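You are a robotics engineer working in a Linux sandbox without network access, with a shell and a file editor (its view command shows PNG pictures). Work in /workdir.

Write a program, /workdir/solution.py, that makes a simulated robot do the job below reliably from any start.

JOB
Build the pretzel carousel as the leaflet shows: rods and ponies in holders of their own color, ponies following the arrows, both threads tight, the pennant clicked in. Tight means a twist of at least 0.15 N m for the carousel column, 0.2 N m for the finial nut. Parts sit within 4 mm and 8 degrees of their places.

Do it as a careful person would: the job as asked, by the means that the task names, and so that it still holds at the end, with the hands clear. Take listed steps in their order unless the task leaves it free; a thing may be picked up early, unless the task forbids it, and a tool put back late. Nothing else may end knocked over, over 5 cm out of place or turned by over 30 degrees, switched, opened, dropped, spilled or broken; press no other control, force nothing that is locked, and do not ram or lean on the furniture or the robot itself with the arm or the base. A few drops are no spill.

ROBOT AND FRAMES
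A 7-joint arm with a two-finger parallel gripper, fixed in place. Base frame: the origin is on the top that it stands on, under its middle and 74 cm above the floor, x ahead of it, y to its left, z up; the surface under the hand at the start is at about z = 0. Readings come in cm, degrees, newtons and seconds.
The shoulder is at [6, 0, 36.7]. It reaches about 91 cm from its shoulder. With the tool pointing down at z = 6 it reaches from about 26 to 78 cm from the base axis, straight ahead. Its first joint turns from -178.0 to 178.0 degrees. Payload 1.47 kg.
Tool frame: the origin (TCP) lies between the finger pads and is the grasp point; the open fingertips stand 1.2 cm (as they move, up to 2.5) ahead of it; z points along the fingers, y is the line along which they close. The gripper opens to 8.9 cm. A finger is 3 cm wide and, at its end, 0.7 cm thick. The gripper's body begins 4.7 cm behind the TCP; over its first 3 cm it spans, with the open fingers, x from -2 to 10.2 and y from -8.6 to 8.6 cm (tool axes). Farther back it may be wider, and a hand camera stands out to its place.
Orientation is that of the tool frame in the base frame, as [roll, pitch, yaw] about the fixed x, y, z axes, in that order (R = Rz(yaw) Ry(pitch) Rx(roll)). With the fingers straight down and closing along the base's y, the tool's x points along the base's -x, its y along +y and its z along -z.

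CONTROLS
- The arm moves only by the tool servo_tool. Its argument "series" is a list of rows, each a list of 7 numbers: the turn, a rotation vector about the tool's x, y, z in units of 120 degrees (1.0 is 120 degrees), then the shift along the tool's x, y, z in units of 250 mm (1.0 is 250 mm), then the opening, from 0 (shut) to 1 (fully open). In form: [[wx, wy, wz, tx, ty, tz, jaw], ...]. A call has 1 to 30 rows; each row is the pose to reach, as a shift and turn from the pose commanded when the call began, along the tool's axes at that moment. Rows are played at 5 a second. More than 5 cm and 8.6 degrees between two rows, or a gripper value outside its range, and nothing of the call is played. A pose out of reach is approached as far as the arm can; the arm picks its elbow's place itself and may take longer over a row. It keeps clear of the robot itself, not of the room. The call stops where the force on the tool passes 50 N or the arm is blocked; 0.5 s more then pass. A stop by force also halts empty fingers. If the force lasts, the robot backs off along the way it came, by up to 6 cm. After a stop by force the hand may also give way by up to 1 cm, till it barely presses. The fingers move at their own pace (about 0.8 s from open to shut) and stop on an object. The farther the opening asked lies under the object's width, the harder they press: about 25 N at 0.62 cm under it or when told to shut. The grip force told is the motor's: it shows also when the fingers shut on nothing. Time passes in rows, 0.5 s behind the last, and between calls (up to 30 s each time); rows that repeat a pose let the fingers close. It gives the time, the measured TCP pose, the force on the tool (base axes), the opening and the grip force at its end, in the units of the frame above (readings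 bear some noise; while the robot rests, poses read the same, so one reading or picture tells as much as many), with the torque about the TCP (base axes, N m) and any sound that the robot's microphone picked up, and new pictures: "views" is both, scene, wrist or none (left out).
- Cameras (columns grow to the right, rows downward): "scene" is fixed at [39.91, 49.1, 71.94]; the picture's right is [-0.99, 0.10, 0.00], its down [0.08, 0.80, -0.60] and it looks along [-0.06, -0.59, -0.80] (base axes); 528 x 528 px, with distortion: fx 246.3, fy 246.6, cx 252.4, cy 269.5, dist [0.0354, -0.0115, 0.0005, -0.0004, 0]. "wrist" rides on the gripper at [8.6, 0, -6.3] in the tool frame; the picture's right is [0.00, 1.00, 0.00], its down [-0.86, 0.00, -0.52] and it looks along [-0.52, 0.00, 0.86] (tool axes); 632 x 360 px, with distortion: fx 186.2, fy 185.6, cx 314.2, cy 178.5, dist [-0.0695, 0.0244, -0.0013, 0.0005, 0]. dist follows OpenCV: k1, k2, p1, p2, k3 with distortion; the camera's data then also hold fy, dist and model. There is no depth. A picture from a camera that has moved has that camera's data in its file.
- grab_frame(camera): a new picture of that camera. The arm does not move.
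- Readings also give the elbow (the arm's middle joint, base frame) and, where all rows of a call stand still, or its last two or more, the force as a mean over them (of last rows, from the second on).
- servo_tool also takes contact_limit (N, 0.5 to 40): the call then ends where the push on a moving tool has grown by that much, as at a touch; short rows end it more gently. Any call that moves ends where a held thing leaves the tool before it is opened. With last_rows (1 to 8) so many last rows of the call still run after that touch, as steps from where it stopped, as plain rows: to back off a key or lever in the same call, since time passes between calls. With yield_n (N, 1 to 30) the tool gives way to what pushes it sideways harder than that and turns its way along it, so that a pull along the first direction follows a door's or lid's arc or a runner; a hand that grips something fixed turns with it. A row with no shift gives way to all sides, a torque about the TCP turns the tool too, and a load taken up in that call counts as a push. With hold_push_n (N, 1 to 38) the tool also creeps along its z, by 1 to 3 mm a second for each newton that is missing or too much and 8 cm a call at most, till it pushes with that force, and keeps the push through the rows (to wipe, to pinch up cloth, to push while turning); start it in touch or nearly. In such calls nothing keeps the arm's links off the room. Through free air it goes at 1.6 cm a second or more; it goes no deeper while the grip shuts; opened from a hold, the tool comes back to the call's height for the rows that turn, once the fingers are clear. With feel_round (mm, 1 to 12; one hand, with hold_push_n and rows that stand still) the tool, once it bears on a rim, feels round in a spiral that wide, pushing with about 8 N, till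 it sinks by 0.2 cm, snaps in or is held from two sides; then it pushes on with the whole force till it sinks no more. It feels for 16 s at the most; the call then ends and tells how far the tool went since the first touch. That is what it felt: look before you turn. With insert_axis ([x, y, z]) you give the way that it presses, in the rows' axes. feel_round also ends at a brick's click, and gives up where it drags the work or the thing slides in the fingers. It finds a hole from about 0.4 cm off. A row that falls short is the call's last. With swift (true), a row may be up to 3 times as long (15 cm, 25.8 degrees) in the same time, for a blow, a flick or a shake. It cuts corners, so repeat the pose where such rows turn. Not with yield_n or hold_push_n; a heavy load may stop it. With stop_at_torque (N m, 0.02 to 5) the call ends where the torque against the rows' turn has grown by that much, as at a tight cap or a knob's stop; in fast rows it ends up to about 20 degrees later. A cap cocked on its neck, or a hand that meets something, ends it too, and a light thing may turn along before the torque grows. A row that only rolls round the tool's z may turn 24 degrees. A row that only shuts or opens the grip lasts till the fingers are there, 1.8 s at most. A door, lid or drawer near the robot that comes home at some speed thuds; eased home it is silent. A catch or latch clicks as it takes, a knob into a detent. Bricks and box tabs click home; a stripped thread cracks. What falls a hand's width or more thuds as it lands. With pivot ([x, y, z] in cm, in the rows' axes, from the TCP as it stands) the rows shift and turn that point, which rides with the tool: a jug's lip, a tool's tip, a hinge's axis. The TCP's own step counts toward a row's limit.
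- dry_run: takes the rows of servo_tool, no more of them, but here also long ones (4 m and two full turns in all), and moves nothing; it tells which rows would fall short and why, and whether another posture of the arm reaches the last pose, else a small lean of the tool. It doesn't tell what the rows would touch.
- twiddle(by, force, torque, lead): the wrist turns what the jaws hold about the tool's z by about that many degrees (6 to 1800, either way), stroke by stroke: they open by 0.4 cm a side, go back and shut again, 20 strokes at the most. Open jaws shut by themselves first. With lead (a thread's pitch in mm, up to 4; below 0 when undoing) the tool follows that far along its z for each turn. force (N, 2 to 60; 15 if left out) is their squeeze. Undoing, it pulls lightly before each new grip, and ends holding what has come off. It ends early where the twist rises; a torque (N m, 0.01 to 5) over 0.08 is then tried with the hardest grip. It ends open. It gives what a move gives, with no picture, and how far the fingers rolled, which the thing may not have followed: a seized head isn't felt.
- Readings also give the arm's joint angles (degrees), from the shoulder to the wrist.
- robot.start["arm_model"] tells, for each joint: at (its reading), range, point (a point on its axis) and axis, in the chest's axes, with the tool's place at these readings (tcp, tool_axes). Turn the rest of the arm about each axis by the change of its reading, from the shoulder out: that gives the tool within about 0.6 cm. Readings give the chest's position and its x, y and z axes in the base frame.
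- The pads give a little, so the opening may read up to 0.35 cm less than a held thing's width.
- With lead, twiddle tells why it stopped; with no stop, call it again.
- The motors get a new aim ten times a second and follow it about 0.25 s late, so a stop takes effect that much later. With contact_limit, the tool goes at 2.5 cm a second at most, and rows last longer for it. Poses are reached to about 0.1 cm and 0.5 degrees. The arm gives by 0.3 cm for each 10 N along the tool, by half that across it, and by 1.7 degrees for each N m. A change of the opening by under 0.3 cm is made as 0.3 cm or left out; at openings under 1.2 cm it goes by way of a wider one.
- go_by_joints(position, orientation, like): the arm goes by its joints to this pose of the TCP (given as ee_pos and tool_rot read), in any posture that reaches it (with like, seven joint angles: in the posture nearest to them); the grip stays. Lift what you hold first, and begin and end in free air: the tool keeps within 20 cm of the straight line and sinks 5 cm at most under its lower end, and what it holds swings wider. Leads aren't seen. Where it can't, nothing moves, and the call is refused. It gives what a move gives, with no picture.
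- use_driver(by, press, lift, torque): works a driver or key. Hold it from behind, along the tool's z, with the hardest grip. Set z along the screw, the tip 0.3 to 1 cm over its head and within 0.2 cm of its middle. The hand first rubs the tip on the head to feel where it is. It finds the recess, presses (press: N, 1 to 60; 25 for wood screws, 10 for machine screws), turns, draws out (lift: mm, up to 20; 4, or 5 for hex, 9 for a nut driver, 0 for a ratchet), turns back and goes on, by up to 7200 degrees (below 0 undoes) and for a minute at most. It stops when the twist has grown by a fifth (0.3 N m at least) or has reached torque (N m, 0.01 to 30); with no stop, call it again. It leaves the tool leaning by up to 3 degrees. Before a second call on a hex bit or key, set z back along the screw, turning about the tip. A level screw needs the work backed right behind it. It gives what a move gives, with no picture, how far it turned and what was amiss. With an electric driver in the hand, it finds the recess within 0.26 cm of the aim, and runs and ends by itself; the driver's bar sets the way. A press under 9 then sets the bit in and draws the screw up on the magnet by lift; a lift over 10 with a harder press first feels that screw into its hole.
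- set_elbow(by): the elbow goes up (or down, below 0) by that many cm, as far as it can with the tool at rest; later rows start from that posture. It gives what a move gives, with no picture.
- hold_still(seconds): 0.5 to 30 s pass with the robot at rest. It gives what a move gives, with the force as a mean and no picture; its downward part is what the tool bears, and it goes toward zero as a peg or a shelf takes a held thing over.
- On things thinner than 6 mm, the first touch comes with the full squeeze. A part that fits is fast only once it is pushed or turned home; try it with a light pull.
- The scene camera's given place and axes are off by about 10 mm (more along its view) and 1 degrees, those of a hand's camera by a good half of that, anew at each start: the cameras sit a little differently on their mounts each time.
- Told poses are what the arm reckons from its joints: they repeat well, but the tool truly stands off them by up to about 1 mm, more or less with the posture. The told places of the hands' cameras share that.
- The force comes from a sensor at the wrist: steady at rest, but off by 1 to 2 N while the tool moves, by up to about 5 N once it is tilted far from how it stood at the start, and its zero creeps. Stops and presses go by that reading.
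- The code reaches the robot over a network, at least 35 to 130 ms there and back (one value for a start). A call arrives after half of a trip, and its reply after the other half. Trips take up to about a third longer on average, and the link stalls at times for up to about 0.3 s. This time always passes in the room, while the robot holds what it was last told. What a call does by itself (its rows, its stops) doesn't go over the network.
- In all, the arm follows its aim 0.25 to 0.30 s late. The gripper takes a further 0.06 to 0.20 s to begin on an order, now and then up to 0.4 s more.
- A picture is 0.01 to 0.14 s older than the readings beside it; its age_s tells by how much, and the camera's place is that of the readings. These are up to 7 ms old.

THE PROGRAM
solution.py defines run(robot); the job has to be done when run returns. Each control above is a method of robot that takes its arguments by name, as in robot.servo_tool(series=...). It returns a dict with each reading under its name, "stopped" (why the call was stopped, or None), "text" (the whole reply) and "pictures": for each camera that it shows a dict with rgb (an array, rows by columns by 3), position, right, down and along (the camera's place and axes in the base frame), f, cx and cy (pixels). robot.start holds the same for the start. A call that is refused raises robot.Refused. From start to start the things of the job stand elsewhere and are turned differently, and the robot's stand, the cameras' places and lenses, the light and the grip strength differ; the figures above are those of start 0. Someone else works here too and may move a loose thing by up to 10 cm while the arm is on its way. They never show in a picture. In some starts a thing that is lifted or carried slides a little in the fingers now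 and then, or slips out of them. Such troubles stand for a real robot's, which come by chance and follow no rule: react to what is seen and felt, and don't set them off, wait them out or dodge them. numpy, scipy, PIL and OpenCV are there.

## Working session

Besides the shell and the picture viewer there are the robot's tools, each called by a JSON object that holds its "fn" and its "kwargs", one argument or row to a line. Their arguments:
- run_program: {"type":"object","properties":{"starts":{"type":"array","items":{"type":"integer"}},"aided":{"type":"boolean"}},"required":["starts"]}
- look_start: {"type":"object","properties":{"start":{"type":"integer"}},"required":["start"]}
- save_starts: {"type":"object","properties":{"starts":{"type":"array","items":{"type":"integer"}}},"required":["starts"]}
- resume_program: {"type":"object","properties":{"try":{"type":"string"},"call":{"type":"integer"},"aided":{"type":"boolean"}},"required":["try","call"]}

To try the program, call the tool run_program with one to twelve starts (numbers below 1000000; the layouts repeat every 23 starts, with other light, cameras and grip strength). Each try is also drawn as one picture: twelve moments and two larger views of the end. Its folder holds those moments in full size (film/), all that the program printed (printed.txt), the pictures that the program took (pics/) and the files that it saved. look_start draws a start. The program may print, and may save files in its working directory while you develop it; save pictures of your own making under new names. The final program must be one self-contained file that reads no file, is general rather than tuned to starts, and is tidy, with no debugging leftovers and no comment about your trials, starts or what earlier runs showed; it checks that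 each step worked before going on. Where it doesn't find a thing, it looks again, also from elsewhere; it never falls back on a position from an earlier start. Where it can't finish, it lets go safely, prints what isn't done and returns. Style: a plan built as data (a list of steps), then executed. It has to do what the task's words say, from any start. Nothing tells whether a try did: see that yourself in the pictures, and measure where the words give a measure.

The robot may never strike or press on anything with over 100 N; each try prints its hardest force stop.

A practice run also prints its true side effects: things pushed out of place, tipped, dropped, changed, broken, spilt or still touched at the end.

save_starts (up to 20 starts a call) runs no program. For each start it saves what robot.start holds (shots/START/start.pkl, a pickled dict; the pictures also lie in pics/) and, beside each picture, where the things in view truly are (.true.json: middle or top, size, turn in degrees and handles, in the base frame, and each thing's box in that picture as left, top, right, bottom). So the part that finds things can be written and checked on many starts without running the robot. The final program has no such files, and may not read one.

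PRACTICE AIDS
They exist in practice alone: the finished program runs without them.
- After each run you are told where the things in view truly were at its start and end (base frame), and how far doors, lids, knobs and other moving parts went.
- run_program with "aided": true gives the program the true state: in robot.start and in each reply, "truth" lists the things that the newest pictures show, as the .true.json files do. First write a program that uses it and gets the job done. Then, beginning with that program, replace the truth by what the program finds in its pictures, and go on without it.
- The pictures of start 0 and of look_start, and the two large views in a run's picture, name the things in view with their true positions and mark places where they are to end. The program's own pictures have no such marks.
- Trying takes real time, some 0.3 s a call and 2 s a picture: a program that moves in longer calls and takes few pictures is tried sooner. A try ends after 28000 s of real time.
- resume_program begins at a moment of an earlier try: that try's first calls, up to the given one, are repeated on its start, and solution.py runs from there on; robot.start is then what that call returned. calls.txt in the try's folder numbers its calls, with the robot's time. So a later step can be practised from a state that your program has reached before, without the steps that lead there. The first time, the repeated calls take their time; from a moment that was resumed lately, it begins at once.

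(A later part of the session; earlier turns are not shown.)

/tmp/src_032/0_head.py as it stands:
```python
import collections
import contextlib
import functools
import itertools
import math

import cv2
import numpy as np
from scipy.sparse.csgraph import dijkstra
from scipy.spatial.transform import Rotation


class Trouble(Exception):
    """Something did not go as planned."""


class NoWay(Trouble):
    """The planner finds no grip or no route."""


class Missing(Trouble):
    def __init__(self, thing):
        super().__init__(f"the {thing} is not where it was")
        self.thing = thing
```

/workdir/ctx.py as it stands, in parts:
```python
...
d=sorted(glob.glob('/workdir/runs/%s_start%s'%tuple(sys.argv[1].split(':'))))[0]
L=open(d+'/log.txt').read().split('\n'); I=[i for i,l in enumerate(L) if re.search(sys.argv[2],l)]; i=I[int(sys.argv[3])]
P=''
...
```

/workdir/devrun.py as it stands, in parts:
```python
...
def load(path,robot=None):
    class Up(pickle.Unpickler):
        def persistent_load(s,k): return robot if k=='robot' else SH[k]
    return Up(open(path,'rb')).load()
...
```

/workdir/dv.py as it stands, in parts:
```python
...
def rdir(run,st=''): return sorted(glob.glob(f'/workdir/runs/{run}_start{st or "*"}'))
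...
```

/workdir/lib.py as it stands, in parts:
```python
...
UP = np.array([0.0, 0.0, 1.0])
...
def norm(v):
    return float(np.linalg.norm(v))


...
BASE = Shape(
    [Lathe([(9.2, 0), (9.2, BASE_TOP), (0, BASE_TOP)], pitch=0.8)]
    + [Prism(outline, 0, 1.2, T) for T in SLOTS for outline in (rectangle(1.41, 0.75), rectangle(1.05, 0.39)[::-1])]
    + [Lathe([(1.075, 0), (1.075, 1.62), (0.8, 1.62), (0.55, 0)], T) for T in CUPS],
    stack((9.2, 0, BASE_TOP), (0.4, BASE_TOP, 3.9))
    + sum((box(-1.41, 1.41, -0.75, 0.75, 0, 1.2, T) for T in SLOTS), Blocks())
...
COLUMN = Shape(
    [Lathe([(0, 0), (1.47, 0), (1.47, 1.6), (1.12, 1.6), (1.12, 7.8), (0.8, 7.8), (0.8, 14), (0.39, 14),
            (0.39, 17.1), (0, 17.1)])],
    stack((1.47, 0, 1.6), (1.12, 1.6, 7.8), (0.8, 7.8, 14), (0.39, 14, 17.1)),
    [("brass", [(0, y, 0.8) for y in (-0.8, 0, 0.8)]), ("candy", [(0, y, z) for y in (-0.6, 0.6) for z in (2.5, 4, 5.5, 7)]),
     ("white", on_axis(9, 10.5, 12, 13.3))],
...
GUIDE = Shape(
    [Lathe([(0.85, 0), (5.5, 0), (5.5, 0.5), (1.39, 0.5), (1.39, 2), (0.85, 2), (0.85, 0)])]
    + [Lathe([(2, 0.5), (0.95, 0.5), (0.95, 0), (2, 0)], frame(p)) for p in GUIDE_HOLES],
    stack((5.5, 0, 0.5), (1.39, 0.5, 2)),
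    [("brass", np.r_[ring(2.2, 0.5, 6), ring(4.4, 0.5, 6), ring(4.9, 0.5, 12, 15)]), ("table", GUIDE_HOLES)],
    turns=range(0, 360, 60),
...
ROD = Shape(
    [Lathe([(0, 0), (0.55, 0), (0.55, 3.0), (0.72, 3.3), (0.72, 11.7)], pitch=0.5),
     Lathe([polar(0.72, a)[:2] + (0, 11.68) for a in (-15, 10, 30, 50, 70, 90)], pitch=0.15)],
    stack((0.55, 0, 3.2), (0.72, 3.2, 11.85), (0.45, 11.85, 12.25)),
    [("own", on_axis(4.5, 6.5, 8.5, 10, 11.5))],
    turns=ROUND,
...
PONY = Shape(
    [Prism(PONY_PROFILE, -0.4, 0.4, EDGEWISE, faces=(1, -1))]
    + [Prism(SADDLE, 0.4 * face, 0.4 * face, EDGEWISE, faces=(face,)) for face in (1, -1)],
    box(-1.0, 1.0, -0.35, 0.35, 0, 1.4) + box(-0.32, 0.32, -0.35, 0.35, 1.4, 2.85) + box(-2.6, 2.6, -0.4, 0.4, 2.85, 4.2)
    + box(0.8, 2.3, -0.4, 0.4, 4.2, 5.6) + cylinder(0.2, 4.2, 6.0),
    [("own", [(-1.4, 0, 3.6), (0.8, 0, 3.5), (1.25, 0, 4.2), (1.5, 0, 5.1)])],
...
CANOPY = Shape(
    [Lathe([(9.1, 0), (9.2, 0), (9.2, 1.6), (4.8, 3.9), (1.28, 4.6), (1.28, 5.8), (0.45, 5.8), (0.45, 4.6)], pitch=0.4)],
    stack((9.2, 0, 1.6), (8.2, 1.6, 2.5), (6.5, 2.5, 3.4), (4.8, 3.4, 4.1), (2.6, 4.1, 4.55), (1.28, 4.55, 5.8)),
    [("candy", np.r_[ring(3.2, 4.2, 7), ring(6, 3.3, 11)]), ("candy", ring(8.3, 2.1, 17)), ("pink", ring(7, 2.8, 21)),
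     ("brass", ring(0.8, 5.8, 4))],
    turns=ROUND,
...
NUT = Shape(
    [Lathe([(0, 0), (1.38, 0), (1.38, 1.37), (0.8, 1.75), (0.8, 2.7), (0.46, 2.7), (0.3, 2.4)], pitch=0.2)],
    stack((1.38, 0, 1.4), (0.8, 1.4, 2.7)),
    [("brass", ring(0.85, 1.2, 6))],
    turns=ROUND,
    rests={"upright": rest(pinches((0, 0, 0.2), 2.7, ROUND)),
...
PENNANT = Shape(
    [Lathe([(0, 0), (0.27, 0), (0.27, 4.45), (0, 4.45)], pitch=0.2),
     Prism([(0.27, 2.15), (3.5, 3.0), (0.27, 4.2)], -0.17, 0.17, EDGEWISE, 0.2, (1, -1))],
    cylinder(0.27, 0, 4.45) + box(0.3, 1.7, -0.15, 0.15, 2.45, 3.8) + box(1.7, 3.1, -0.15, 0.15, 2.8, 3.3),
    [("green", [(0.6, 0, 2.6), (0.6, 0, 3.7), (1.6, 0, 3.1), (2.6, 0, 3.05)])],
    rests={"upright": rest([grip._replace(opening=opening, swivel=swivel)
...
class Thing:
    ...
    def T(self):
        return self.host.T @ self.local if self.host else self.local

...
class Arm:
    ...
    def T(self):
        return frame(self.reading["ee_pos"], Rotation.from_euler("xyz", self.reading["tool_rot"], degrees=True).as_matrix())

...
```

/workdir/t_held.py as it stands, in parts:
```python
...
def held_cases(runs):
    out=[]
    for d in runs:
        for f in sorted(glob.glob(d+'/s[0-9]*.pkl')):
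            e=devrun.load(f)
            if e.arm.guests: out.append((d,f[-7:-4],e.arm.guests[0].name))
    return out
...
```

View /workdir/v/a.png

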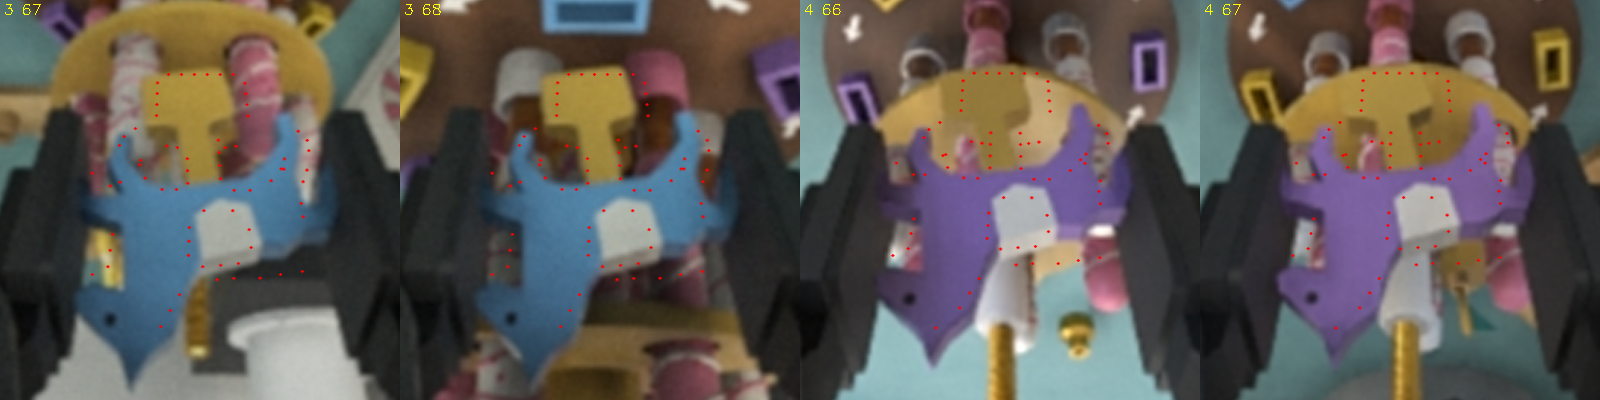

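```bash
cd /workdir && cat > t_slide.py <<'E'
from dv import *
import devrun,re
for d in sum((rdir(*a.split(':')) for a in sys.argv[1:]),[]):
    ev=[]; carries=[]; last=None
    for f in sorted(glob.glob(d+'/s[0-9]*.pkl')):
        e=devrun.load(f)
        if not e.arm.guests: last=None; continue
        t=e.arm.guests[0]; p=pickle.load(open(f.replace('/s','/p').replace('/ptart','/start'),'rb')) if 0 else pickle.load(open(d+'/p'+f[-7:],'rb'))
        c=[x for x in p['truth'] or [] if x['name'].split()[-1]==t.name.split()[-1]]
        if last is None: carries.append(t.name); last=(0,0)
        if not c or t.T[2,2]<.9: continue
        H={PONY:3,ROD:6.2,COLUMN:8.55,GUIDE:1,CANOPY:2.9,NUT:1.35,BASE:2.1,PENNANT:2.25}[t.shape]
        x=min(c,key=lambda x:norm(t.T[:3,3]+H*UP-x['centre']))
        if norm(t.T[:3,3]+H*UP-x['centre'])>3: continue
        dz=t.T[2,3]+H-x['centre'][2]
        if abs(dz-last[0])>0.25 or x['tilt']-last[1]>4: ev.append('%s#%d p%s dz%.1f t%d w%.2f'%(t.name[-6:],len(carries),f[-7:-4],dz,x['tilt'],p['w'])); last=(dz,x['tilt'])
    L=open(d+'/log.txt').read()
    print(d[-11:],'carries',len(carries),'left',len(re.findall(r"held thing left the tool'",L)),ev)
E
python t_slide.py 032 033 2>&1 | cut -c1-420; grep -h "gripper_force" -m1 dev.py | cut -c1-50; python - <<'E'
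import pickle
for s in (2,3,4,5,16,19,22):
    import glob,sys; sys.path.insert(0,'/workdir'); import devrun,lib
    out={}
    for f in sorted(glob.glob('/workdir/runs/033_start%d/s*.pkl'%s)):
        e=devrun.load(f)
        if e.arm.guests: out.setdefault(e.arm.guests[0].name,[]).append(round(e.arm.reading['gripper_force']))
    print(s,{k[-6:]:(min(v),sorted(v)[len(v)//2],max(v)) for k,v in out.items()})
E
```

```text
/032_start0 carries 19 left 0 []
032_start12 carries 19 left 0 ['canopy#17 p118 dz0.1 t15 w2.61']
032_start15 carries 22 left 0 ['column#2 p026 dz-0.3 t0 w2.17', 'pony#16 p113 dz-0.6 t9 w5.14', 'canopy#19 p134 dz0.1 t15 w2.59']
032_start16 carries 10 left 0 []
032_start17 carries 23 left 0 ['canopy#21 p138 dz0.1 t15 w2.59']
032_start19 carries 18 left 0 []
032_start22 carries 13 left 0 ['pony#13 p090 dz0.3 t5 w5.25']
/032_start3 carries 1 left 0 ['column#1 p018 dz0.6 t0 w2.16']
/033_start1 carries 11 left 0 ['column#2 p029 dz1.0 t0 w1.59', 'pony#10 p074 dz0.1 t6 w5.22', 'pony#10 p077 dz-0.0 t21 w5.14', 'pony#10 p086 dz-0.3 t12 w5.14', 'pony#11 p096 dz0.0 t37 w5.29', 'pony#11 p097 dz-0.2 t42 w5.22']
033_start16 carries 14 left 2 []
033_start19 carries 20 left 0 []
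/033_start2 carries 21 left 1 ['pony#14 p120 dz0.1 t5 w5.25', 'pony#14 p121 dz-0.8 t5 w5.25']
033_start22 carries 19 left 2 ['rod#6 p043 dz0.3 t0 w1.35', 'pony#15 p107 dz0.2 t10 w5.15', 'pony#15 p110 dz0.1 t17 w5.15', 'pony#15 p118 dz-0.5 t16 w5.12', 'pony#15 p119 dz-1.1 t12 w5.12', 'pony#17 p133 dz0.1 t5 w5.25']
/033_start3 carries 20 left 0 ['pony#11 p067 dz0.1 t9 w5.17', 'pony#11 p070 dz-0.1 t20 w5.17', 'pony#11 p076 dz-0.5 t20 w5.12', 'pony#11 p079 dz-0.9 t12 w5.12', 'canopy#18 p127 dz0.1 t15 w2.60']
/033_start4 carries 25 left 1 ['pony#10 p063 dz0.2 t10 w5.16', 'pony#10 p066 dz0.2 t19 w5.16', 'pony#10 p072 dz-0.1 t19 w5.16', 'pony#10 p081 dz-0.9 t12 w5.16', 'pony#15 p115 dz0.0 t14 w5.28', 'pony#20 p144 dz0.1 t5 w5.24']
/033_start5 carries 10 left 1 []
SKIP=('time','ee_pos','tool_rot','contact_force','Traceback (most recent call last):
  File "<stdin>", line 7, in <module>
AttributeError: 'dict' object has no attribute 'arm'
```

```bash
cd /workdir && wc -l src/* && cat mk.sh && cat src/0_head* src/f_shapes* src/p_kit*
```

```text
    31 src/0_head.py
   158 src/a_kin.py
   153 src/b_solids.py
   104 src/c_view.py
    93 src/d_body.py
    52 src/e_table.py
   205 src/f_shapes.py
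   222 src/g_fit.py
   127 src/h_search.py
   125 src/i_motion.py
    64 src/j_arm.py
    48 src/k_mover.py
   224 src/l_eyes.py
   215 src/m_plan.py
   200 src/n_hands.py
    59 src/p_kit.py
   176 src/q_job.py
  2256 total
cat src/0_head.py src/[a-y]_*.py > lib.py
import collections
import contextlib
import dataclasses
import functools
import itertools
import math
import operator

import cv2
import numpy as np
from scipy.sparse.csgraph import dijkstra
from scipy.spatial.transform import Rotation


class Trouble(Exception):
    """Something did not go as planned; 'thing' is what has to be looked for because of it."""

    def __init__(self, message, thing=None):
        super().__init__(message)
        self.thing = thing


class NoWay(Trouble):
    """The planner finds no grip or no route."""


class Missing(Trouble):
    def __init__(self, thing):
        super().__init__(f"the {thing} is not where it was", thing)


# ---------------------------------------------------------------- the kit's shapes (cm, z up from each part's foot)

ROUND = tuple(range(0, 360, 15))
LEANS = (-45, -30, -15, 0, 15, 30, 45)
EDGEWISE = frame(R=rot("x", 90))

# 'swivel' is the yaw by which the shutting fingers turn the thing.
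Grip = collections.namedtuple("Grip", "pose width opening cost swivel", defaults=(0.0, 0.0))
Rest = collections.namedtuple("Rest", "pose grips")


def pinches(point, width, sides, leans=LEANS, best=0, cost=0.0, short=0.0):
    """Grips round a vertical through the point, with the fingers' lowest corner at the point's height."""
    grips = []
    for side, lean in itertools.product(sides, leans):
        corner = 1.2 * np.clip(lean / 35, -1, 1)
        offset = polar(short * np.sign(lean), side, (1.5 - abs(corner)) * abs(math.sin(math.radians(lean))))
        pose = hand_pose(point + offset, side, lean) @ frame((-corner, 0, -tip_reach(width)))
        grips.append(Grip(pose, width, round(width + 1.2, 1), cost + (abs(lean - best) / 30) ** 2))
    return grips


def rest(grips, pose=np.eye(4)):
    """A way to lie on the table; the grips are given as it lies there."""
    return Rest(pose, [grip._replace(pose=inv(pose) @ grip.pose) for grip in grips])


def on_its_side(height, tilt=90.0):
    return frame((0, 0, height), rot("y", tilt))


class Shape:
    """solids give the outline, blocks the bulk, spots the colours seen from afar and body those seen from close by;
    turns are the yaws that leave it the same. The jaws shut by 'squeeze' under its width: a little for what is brittle."""

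    def __init__(self, solids, blocks, spots, turns=(0,), rests=None, squeeze=FULL_OPENING, body=None):
        self.solids, self.blocks, self.turns, self.squeeze = solids, blocks, turns, squeeze
        self.spots, self.body = ([(colour, np.array(P, float)) for colour, P in groups] for groups in (spots, body or spots))
        self.rests = rests or {"upright": rest([])}
        self.balls = blocks.balls()


def stack(*tiers):
    return sum((cylinder(*tier) for tier in tiers), Blocks())


def on_axis(*heights):
    return [(0, 0, z) for z in heights]


BASE_TOP = 2.6
SLOTS = [flat(0, 0, 60 * k) @ flat(7.44, 0, 90, BASE_TOP) for k in range(6)]
CUPS = [flat(0, 0, 60 * k + 30) @ flat(4.01, 0, 0, BASE_TOP) for k in range(6)]
ARROWS = [flat(0, 0, 60 * k + 30) @ flat(7.85, 0, 90, BASE_TOP) for k in range(6)]
SLOT_RIM = [(x, y, 1.2) for x in (-0.9, 0, 0.9) for y in (-0.55, 0.55)]
CUP_RIM = ring(0.9, 1.6, 6)

BASE = Shape(
    [Lathe([(9.2, 0), (9.2, BASE_TOP), (0, BASE_TOP)], pitch=0.8)]
    + [Prism(outline, 0, 1.2, T) for T in SLOTS for outline in (rectangle(1.41, 0.75), rectangle(1.05, 0.39)[::-1])]
    + [Lathe([(1.075, 0), (1.075, 1.62), (0.8, 1.62), (0.55, 0)], T) for T in CUPS],
    stack((9.2, 0, BASE_TOP), (0.4, BASE_TOP, 3.9))
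    + sum((box(-1.41, 1.41, -0.75, 0.75, 0, 1.2, T) for T in SLOTS), Blocks())
    + sum((cylinder(1.075, 0, 1.62, T) for T in CUPS), Blocks()),
    [("brown", np.r_[ring(1.8, BASE_TOP, 6), ring(6.3, BASE_TOP, 6, 30), ring(8.5, BASE_TOP, 12, 15)]),
     ("paint", np.concatenate([apply(T, SLOT_RIM[::5]) for T in SLOTS])),
     ("candy", np.concatenate([apply(T, CUP_RIM[::3]) for T in CUPS]))],
    turns=range(0, 360, 60),
    rests={"upright": rest(pinches((0, 0, 2.8), 0.8, ROUND))})

COLUMN = Shape(
    [Lathe([(0, 0), (1.47, 0), (1.47, 1.6), (1.12, 1.6), (1.12, 7.8), (0.8, 7.8), (0.8, 14), (0.39, 14),
            (0.39, 17.1), (0, 17.1)])],
    stack((1.47, 0, 1.6), (1.12, 1.6, 7.8), (0.8, 7.8, 14), (0.39, 14, 17.1)),
    [("brass", [(0, y, 0.8) for y in (-0.8, 0, 0.8)]), ("candy", [(0, y, z) for y in (-0.6, 0.6) for z in (2.5, 4, 5.5, 7)]),
     ("white", on_axis(9, 10.5, 12, 13.3))],
    turns=ROUND,
    rests={"lying": rest([grip for along, width, cost in ((6, 2.2, 0), (3.6, 2.2, 1), (9.5, 1.6, 2))
                          for grip in pinches((along, 0, 0.25), width, (0, 180), cost=cost)], on_its_side(1.47, 93)),
           "upright": rest(pinches((0, 0, 11.3), 1.6, ROUND) + pinches((0, 0, 5.2), 2.2, ROUND, (-45, 45), cost=0.5))})

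GUIDE_HOLES = ring(4, 0, 6, 30)

GUIDE = Shape(
    [Lathe([(0.85, 0), (5.5, 0), (5.5, 0.5), (1.39, 0.5), (1.39, 2), (0.85, 2), (0.85, 0)])]
    + [Lathe([(2, 0.5), (0.95, 0.5), (0.95, 0), (2, 0)], frame(p)) for p in GUIDE_HOLES],
    stack((5.5, 0, 0.5), (1.39, 0.5, 2)),
    [("brass", np.r_[ring(2.2, 0.5, 6), ring(4.4, 0.5, 6), ring(4.9, 0.5, 12, 15)]), ("table", GUIDE_HOLES)],
    turns=range(0, 360, 60),
    rests={"upright": rest(pinches((0, 0, 0.7), 2.7, ROUND, (-45, -36, -25, 25, 36, 45), best=-10))})

ROD = Shape(
    [Lathe([(0, 0), (0.55, 0), (0.55, 3.0), (0.72, 3.3), (0.72, 11.7)], pitch=0.5),
     Lathe([polar(0.72, a)[:2] + (0, 11.68) for a in (-15, 10, 30, 50, 70, 90)], pitch=0.15)],
    stack((0.55, 0, 3.2), (0.72, 3.2, 11.85), (0.45, 11.85, 12.25)),
    [("own", on_axis(4.5, 6.5, 8.5, 10, 11.5))],
    turns=ROUND,
    rests={"upright": rest(pinches((0, 0, 10.3), 1.4, ROUND, best=8)),
           "lying": rest([grip for along, height, cost in ((10.5, 0.15, 0), (10.5, 0.45, 1), (8.5, 0.15, 3), (6, 0.15, 5))
                          for grip in pinches((along, 0, height), 1.4, (0, 180), cost=cost)], on_its_side(0.72))},
    squeeze=0.38,
    body=[("own", on_axis(3.8, 5.5, 7, 8.5, 10, 11.9)), ("baked", on_axis(0.5, 1.5, 2.6))])

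PONY_PROFILE = [
    (-2.32, 3.19), (-2.09, 3.73), (-1.86, 3.68), (-1.87, 2.93), (-2.19, 2.23), (-2.21, 1.53), (-1.88, 1.53), (-1.75, 2.22),
    (-1.15, 2.89), (-0.32, 2.89), (-0.32, 1.5), (-1, 1.39), (-1, 0), (1, 0), (1, 1.39), (0.32, 1.5), (0.32, 2.88),
    (1.09, 2.87), (1.41, 2.1), (1.3, 1.48), (1.59, 1.47), (1.84, 2.09), (1.63, 2.82), (2.12, 2.8), (2.41, 2.27),
    (2.61, 2.32), (2.45, 3.04), (1.74, 3.54), (1.81, 4.64), (2.31, 4.42), (2.63, 4.52), (2.64, 4.77), (1.94, 5.65),
    (1.85, 5.99), (1.54, 5.69), (0.98, 5.41), (0.36, 4.4), (-0.8, 4.3), (-1.29, 4.34), (-1.6, 4.17), (-2.15, 4.23),
    (-2.61, 3.74), (-2.68, 2.9)]
SADDLE = [(-0.82, 4.3), (-0.8, 3.42), (-0.24, 3.21), (0.31, 3.42), (0.35, 4.4)]


def lying_pony(side):
    """The rest on one of its flanks; the fingers take it from nose to tail, the best way leaning toward its back."""
    grips = [grip for up, leans, cost in ((3.8, (-20, -15, -10, 10, 15, 20), 0), (3.3, (-45, -30, 0, 30, 45), 1))
             for height in (0.12, 0.4)
             for grip in pinches((0, side * up, height), 5.3, (90, 270), leans, cost=cost + 4 * height)]
    return rest(grips, frame((0, 0, 0.4), rot("x", -90 * side)))


PONY = Shape(
    [Prism(PONY_PROFILE, -0.4, 0.4, EDGEWISE, faces=(1, -1))]
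    + [Prism(SADDLE, 0.4 * face, 0.4 * face, EDGEWISE, faces=(face,)) for face in (1, -1)],
    box(-1.0, 1.0, -0.35, 0.35, 0, 1.4) + box(-0.32, 0.32, -0.35, 0.35, 1.4, 2.85) + box(-2.6, 2.6, -0.4, 0.4, 2.85, 4.2)
    + box(0.8, 2.3, -0.4, 0.4, 4.2, 5.6) + cylinder(0.2, 4.2, 6.0),
    [("own", [(-1.4, 0, 3.6), (0.8, 0, 3.5), (1.25, 0, 4.2), (1.5, 0, 5.1)])],
    rests={"upright": rest(pinches((0, 0, 1.4), 5.3, (90, 270), LEANS + (-38, -22, 22, 38))
                           + pinches((0, 0, 1.9), 5.3, (90, 270), LEANS + (-38, -22, 22, 38), cost=0.8)
                           + pinches((0, 0, 1.9), 5.3, (90, 270), (-45, -38, 12, 15, 18, 30, 38), cost=2.0, short=0.6)
                           + pinches((0, 0, 1.9), 5.3, (90, 270), (12,), cost=3.0, short=1.2)
                           + pinches((-0.2, 0, 2.9), 0.8, (0, 180), cost=1.5)),
           "on its left": lying_pony(1), "on its right": lying_pony(-1)},
    squeeze=0.45,
    body=[("own", [(-2.35, 0, 3.7), (-1.4, 0, 3.6), (0.8, 0, 3.5), (1.25, 0, 4.2), (1.5, 0, 5.2), (2.3, 0, 4.75),
                   (-1.95, 0, 2.1), (1.6, 0, 2.1), (0, 0, 2.2), (-0.65, 0, 0.5), (0.65, 0, 0.5)])])

CANOPY = Shape(
    [Lathe([(9.1, 0), (9.2, 0), (9.2, 1.6), (4.8, 3.9), (1.28, 4.6), (1.28, 5.8), (0.45, 5.8), (0.45, 4.6)], pitch=0.4)],
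    stack((9.2, 0, 1.6), (8.2, 1.6, 2.5), (6.5, 2.5, 3.4), (4.8, 3.4, 4.1), (2.6, 4.1, 4.55), (1.28, 4.55, 5.8)),
    [("candy", np.r_[ring(3.2, 4.2, 7), ring(6, 3.3, 11)]), ("candy", ring(8.3, 2.1, 17)), ("pink", ring(7, 2.8, 21)),
     ("brass", ring(0.8, 5.8, 4))],
    turns=ROUND,
    rests={"upright": rest(pinches((0, 0, 4.72), 2.55, ROUND, best=-10))})

NUT = Shape(
    [Lathe([(0, 0), (1.38, 0), (1.38, 1.37), (0.8, 1.75), (0.8, 2.7), (0.46, 2.7), (0.3, 2.4)], pitch=0.2)],
    stack((1.38, 0, 1.4), (0.8, 1.4, 2.7)),
    [("brass", ring(0.85, 1.2, 6))],
    turns=ROUND,
    rests={"upright": rest(pinches((0, 0, 0.2), 2.7, ROUND)),
           "lying": rest(pinches((2.1, 0, 0.12), 2.7, (0, 180), (-45, 45)), on_its_side(1.38))})

PENNANT = Shape(
    [Lathe([(0, 0), (0.27, 0), (0.27, 4.45), (0, 4.45)], pitch=0.2),
     Prism([(0.27, 2.15), (3.5, 3.0), (0.27, 4.2)], -0.17, 0.17, EDGEWISE, 0.2, (1, -1))],
    cylinder(0.27, 0, 4.45) + box(0.3, 1.7, -0.15, 0.15, 2.45, 3.8) + box(1.7, 3.1, -0.15, 0.15, 2.8, 3.3),
    [("green", [(0.6, 0, 2.6), (0.6, 0, 3.7), (1.6, 0, 3.1), (2.6, 0, 3.05)])],
    rests={"upright": rest([grip._replace(opening=opening, swivel=swivel)
                            for size, opening in ((0, 2.2), (35, 2.4), (35, 3.4), (55, 3.0), (55, 3.8), (55, 4.6))
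                            for swivel in {size, -size}
                            for grip in pinches((0, 0, 2.0), 0.6, (swivel, swivel + 180), LEANS + (-38, 38), cost=size / 12)]),
           **{name: rest(pinches((1.62, 3.0 * side, 0.1), 3.7, (90, 270)), frame((0, 0, 0.27), rot("x", -90 * side)))
              for name, side in (("on its left", 1), ("on its right", -1))}})

PENNANT_PUSHES = [grip._replace(opening=0) for grip in pinches((0, 0, 4.9), 0, ROUND, (-15, 0, 15))]

SOCKETS = [flat(0, 7.6 - 3.8 * k, 0, 1.2) for k in range(6)]
PENNANT_SOCKET = flat(0, 11.8, 0, 1.27)
PENNANT_SAG = frame(R=rot("y", 7))

RACK = Shape(
    [Prism([(-2.4, -13.25), (2.4, -13.25), (2.4, 13.75), (-2.4, 13.75)], 0, 1.2, pitch=0.6, faces=(1, -1))],
    box(-2.4, 2.4, -13.25, 13.75, 0, 1.2) + cylinder(0.7, 1.2, 2.3, flat(0, 11.8))
    + sum((cylinder(1.05, 0, 1.8, T) for T in SOCKETS), Blocks()),
    [("wood", [(x, y, 1.2) for x in (-1.7, 1.7) for y in np.linspace(-12.3, 12.8, 9)]),
     ("wood", [(-1.3, 12.8, 1.2), (0, 13.1, 1.2), (1.3, 12.8, 1.2)])])

STALLS = [flat(x, y, 0, 1.0) for x in (-4.3, 4.3) for y in (-6, 0, 6)]

TRAY = Shape(
    [Prism(rectangle(7.8, 8.5), 0, 1.0, pitch=0.6, faces=(1, -1))],
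    box(-7.8, 7.8, -8.5, 8.5, 0, 1.0) + sum((box(-1.45, 1.45, -0.8, 0.8, 0, 1.1, T) for T in STALLS), Blocks()),
    [("wood", [(x, y, 1) for x in (-7, -3.5, 0, 3.5, 7) for y in (-7.7, -3, 3, 7.7)])],
    turns=(0, 180))

PEG_BLOCK = Shape(
    [Prism(rectangle(3.2, 3.2), 0, 1.2, faces=(1, -1))],
    box(-3.2, 3.2, -3.2, 3.2, 0, 1.2) + cylinder(0.4, 1.2, 2.4),
    [("wood", [(x, y, 1.2) for x in (-2.4, 0, 2.4) for y in (-2.4, 0, 2.4) if x or y])],
    turns=range(0, 360, 90))

SHEET = frame(R=rot("x", 61))

LEAFLET = Shape(
    [Prism([(-21, 0), (21, 0), (21, 30.4), (-21, 30.4)], -0.1, 0, SHEET, 1.5, (1, -1))],
    box(-21, 21, 0, 30.4, -0.6, 0, SHEET) + box(-21, 21, 1, 19.3, 0, 0.5) + box(-14, 14, 0, 24, -8, 0, SHEET),
    [("white", apply(SHEET, [(x, y, 0) for x in np.linspace(-20, 20, 9) for y in rows])) for rows in ((1.2,), (9, 18, 28))]
    + [("white", apply(SHEET, [(x, y, 0) for y in (1.2, 4, 7)])) for x in (-20, 20)]
    + [("table", [(x, -1.2, 0) for x in np.linspace(-20, 20, 9)]), ("inside", [(-12, 15, 0), (12, 15, 0)])])

SLIM = (ROD, COLUMN, PENNANT)
CARRIERS = (BASE, RACK, TRAY, PEG_BLOCK)


# ---------------------------------------------------------------- the kit and the plan

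@dataclasses.dataclass
class Step:
    """Steps of one stage may be taken in any order; 'skill' is the method of Job that carries the step out."""
    stage: int
    skill: str
    thing: Thing
    seat: Seat = None
    done: bool = False
    tries: int = 0
    put_off: int = 0

    def __str__(self):
        return f"{self.skill.replace('_', ' ')} the {self.thing}"


class Kit:
    """The things of the job, each in its holder. 'ride' is 0 where the arrows run counter-clockwise, else 180."""

    def __init__(self):
        self.base, self.column, self.guide = Thing("base", BASE), Thing("column", COLUMN), Thing("rod guide", GUIDE)
        self.canopy, self.nut = Thing("canopy", CANOPY), Thing("finial nut", NUT)
        self.rack, self.tray = Thing("rod rack", RACK), Thing("pony tray", TRAY)
        self.leaflet, self.peg_block = Thing("leaflet", LEAFLET), Thing("peg block", PEG_BLOCK)
        sockets = [Seat(self.rack, T, ROUND, 2.6, 1.8) for T in SOCKETS]
        stalls = [Seat(self.tray, T, (0, 180), 1.6, 1.1) for T in STALLS]
        self.rods = [Thing("rod", ROD, "candy", sockets).settle(seat) for seat in sockets]
        self.ponies = [Thing("pony", PONY, "paint", stalls).settle(seat) for seat in stalls]
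        socket = Seat(self.rack, PENNANT_SOCKET, ROUND, 1.8, 1.0)
        self.pennant = Thing("pennant", PENNANT, None, [socket]).settle(socket)
        self.loose = [self.base, self.leaflet, self.canopy, self.rack, self.tray, self.guide, self.peg_block,
                      self.column, self.nut]
        self.ride = 0


def make_plan(kit, shoulder):
    """The leaflet's steps. Rods and ponies go to holders of their own colour, those at a handy distance first."""
    def on_column(height, lift, depth, turns=ROUND, spins=False):
        return Seat(kit.base, flat(0, 0, 0, height), turns, lift, depth, spins)

    def matched(parts, holders):
        for part in sorted(parts, key=lambda part: awkwardness(part.T, shoulder)):
            yield part, holders.pop([colour for colour, _ in holders].index(part.colour))[1]

    colours = [colour for colour, _ in kit.base.marks]
    cups = [(colour, Seat(kit.base, T, ROUND, 9.3, 1.6, guide=kit.guide)) for colour, T in zip(colours[:6], CUPS)]
    slots = [(colour, Seat(kit.base, T, (kit.ride,), 2.0, 1.1)) for colour, T in zip(colours[6:], SLOTS)]
    return [Step(1, "make_room_round", kit.base),
            Step(2, "screw_on", kit.column, on_column(3.1, 1.8, 0.8, spins=True)),
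            Step(3, "seat", kit.guide, on_column(10.4, 10.3, 1.2, GUIDE.turns)),
            *(Step(4, "seat", rod, seat) for rod, seat in matched(kit.rods, cups)),
            *(Step(5, "seat", pony, seat) for pony, seat in matched(kit.ponies, slots)),
            Step(6, "look_over", kit.base),
            Step(7, "seat", kit.canopy, on_column(13.0, 7.7, 1.2)),
            Step(8, "screw_on", kit.nut, on_column(19.65, 1.0, 0.8, spins=True)),
            Step(9, "click_in", kit.pennant, on_column(20.6, 1.8, 0.9))]
```

```bash
cd /workdir && cat src/q_job*
```

```text
# ---------------------------------------------------------------- the job

THREAD_PITCH = 1.35
TRIES = 9

# For each thread: how far it goes down (cm), the twist at which spinning ends, the one asked for and the one aimed at.
Thread = collections.namedtuple("Thread", "travel snug tight firm")
THREADS = {COLUMN: Thread(0.5, 0.12, 0.15, 0.21), NUT: Thread(0.85, 0.25, 0.2, 0.25)}


class Job:
    """Carries out the plan step by step, checks each step and mends what it can."""

    def __init__(self, robot):
        self.arm, self.kit, self.motion = Arm(robot), Kit(), Motion(robot.start)
        self.scene = Scene(Table([View(picture) for picture in robot.start["pictures"].values()]))
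        self.eyes, self.planner = Eyes(Mover(self.arm, self.motion, self.scene)), Planner(self.motion, self.scene)
        self.hands, self.plan = Hands(self.eyes, self.planner), []

    def prepare(self):
        """Looks the kit over and makes the plan."""
        self.eyes.study(self.kit, self.eyes.take_stock(self.kit))
        self.plan = make_plan(self.kit, self.motion.kin.shoulder)

    def find_again(self, thing):
        """Looks for a thing anew; its steps are then open again."""
        steps = [step for step in self.plan if step.thing is thing]
        for step in steps:
            step.done = False
        self.eyes.locate(thing, [step.seat for step in steps])

    def confirm(self, thing, views=()):
        """Makes sure that a thing sits where it was put; where that isn't plain at a glance, it is looked for."""
        seat = thing.seat
        with in_thought([thing]):
            plain = self.eyes.sees(thing, views or [self.eyes.look()], LEANING, least=0.55)
        if not plain:
            self.find_again(thing)
        if thing.seat is not seat:
            raise Trouble(f"the {thing} doesn't sit right")

    def enclose(self, thing, grips):
        self.hands.set_aside()
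        move = self.planner.hold(thing, grips, near=self.arm.joints)
        if not move:
            raise NoWay(f"the {thing} can't be reached")
        self.hands.enclose(thing, move.grip, move.stances[0])

    def make_room_round(self, base, _):
        """Shifts the bare base where the hand can't get all round it."""
        if base.guests:
            return
        if base.held:
            self.hands.set_aside()
        caution, self.motion.caution = self.motion.caution, 1.3 * self.motion.caution
        site = self.planner.better_site(base, [step for step in self.plan if step.seat])
        self.motion.caution = caution
        if site:
            self.hands.let_go(base, site, self.hands.bring(base, site))
            self.eyes.track(base, [self.eyes.look()])

    def seat(self, thing, seat):
        if thing.seat is not seat:
            self.hands.let_go(thing, seat, self.hands.bring(thing, seat))
        self.confirm(thing)

    def look_over(self, base, _):
        """Makes sure from all sides that no rod or pony has been knocked."""
        sides = heading(base.T[:3, 3] - self.motion.kin.shoulder) + np.array([-135, -45, 45, 135])
        views = [view for side in sides for view in self.eyes.views_of(base.T[:3, 3] + 6 * UP, 28, side, 5)]
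        self.eyes.track(base, views or [self.eyes.look()])
        for thing in self.kit.rods + self.kit.ponies:
            self.confirm(thing, views)

    def screw_on(self, thing, seat):
        thread, grips = THREADS[thing.shape], thing.shape.rests["upright"].grips
        if thing.seat is seat:
            self.enclose(thing, suited(grips, seat))
        else:
            thing.settle(seat, self.hands.bring(thing, seat))
        slid = self.hands.height_over(thing.T @ self.hands.grip.pose)
        if slid > 0.3:
            self.arm.set_jaws(self.hands.grip.opening)
            self.arm.slide(shifted(self.arm.T, -slid * UP), 0.2, contact_limit=TOUCH)
        start = self.arm.T
        if not any(self.arm.call("twiddle", by=1800, torque=thread.snug, lead=THREAD_PITCH)["stopped"] for _ in range(5)):
            raise Trouble(f"the thread of the {thing} doesn't take", thing)
        drift = (self.arm.T - start)[:3, 3] * (1, 1, 0)
        seat.host.local, thing.local = shifted(seat.host.T, drift), shifted(seat.pose, -thread.travel * UP)
        self.hands.way_back = [p + drift for p in self.hands.way_back]
        self.arm.set_jaws(self.hands.grip.opening)
        widest = max(grip.width for grip in grips)
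        if self.hands.grip.width < widest:
            self.hands.withdraw()
            self.enclose(thing, [grip for grip in grips if grip.width == widest])
        else:
            self.arm.slide(frame(self.arm.T[:3, 3], start[:3, :3]))
        felt = self.hands.wrench(thing, thread.firm)
        self.hands.withdraw()
        self.confirm(thing)
        if felt < thread.tight + 0.01:
            raise Trouble(f"the {thing} took a twist of only {felt:.2f} N m")

    def click_in(self, thing, seat):
        def clicked():
            return self.arm.clicks > 0

        if thing.seat is not seat:
            self.arm.clicks = 0
            turn = self.hands.bring(thing, seat)
            self.hands.press(12, 0.6, clicked)
            self.hands.let_go(thing, seat, turn)
        if not clicked():
            self.enclose(thing, PENNANT_PUSHES)
            self.hands.press(38, 1.5, clicked)
            self.hands.withdraw()
        self.confirm(thing)
        if not clicked():
            raise Trouble(f"the {thing} didn't click")

    def recover(self, trouble):
        """Gets the hand free and finds again what has gone astray."""
        lost = self.hands.back_out() or trouble.thing
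        if lost and not lost.held and lost.host and not self.eyes.sees(lost.root(), [self.eyes.look()], NEARLY_KNOWN):
            self.find_again(lost.root())
        if lost:
            self.find_again(lost)

    def carry_out(self, step):
        self.motion.caution = 0.5 if step.put_off else 1.0
        getattr(self, step.skill)(step.thing, step.seat)
        step.done, self.planner.failed = True, []
        print("done:", step)

    def next_step(self):
        """The step to try next; None when all are done, or when a stage can't be finished."""
        left = [step for step in self.plan if not step.done]
        ready = [step for step in left if step.stage == left[0].stage and step.tries < TRIES]
        return min(ready, key=lambda step: (not step.thing.held, step.put_off), default=None)

    def execute(self):
        trouble = None
        while step := self.next_step():
            try:
                trouble = self.recover(trouble) if trouble else self.carry_out(step)
            except Trouble as error:
                print(f"{step}: {error}")
                trouble = error
                step.tries += 1
                step.put_off += isinstance(error, NoWay)

    def stand_down(self):
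        """Leaves the hand empty and clear; where no place can be planned, the load is set down right below."""
        with contextlib.suppress(Trouble):
            if not self.hands.back_out():
                self.hands.set_aside()
        with contextlib.suppress(Trouble):
            if self.arm.guests and self.hands.holds():
                self.hands.way_back = [self.arm.T[:3, 3]]
                self.arm.slide(shifted(self.arm.T, -self.arm.T[2, 3] * UP), 0.3, contact_limit=TOUCH)
                self.arm.set_jaws(self.hands.grip.opening)
            self.hands.withdraw()


def run(robot):
    job = Job(robot)
    try:
        job.prepare()
    except Trouble as trouble:
        print(f"not done: the whole job, because {trouble}")
        return
    job.execute()
    job.stand_down()
    for step in job.plan:
        if not step.done:
            print("not done:", step)
```

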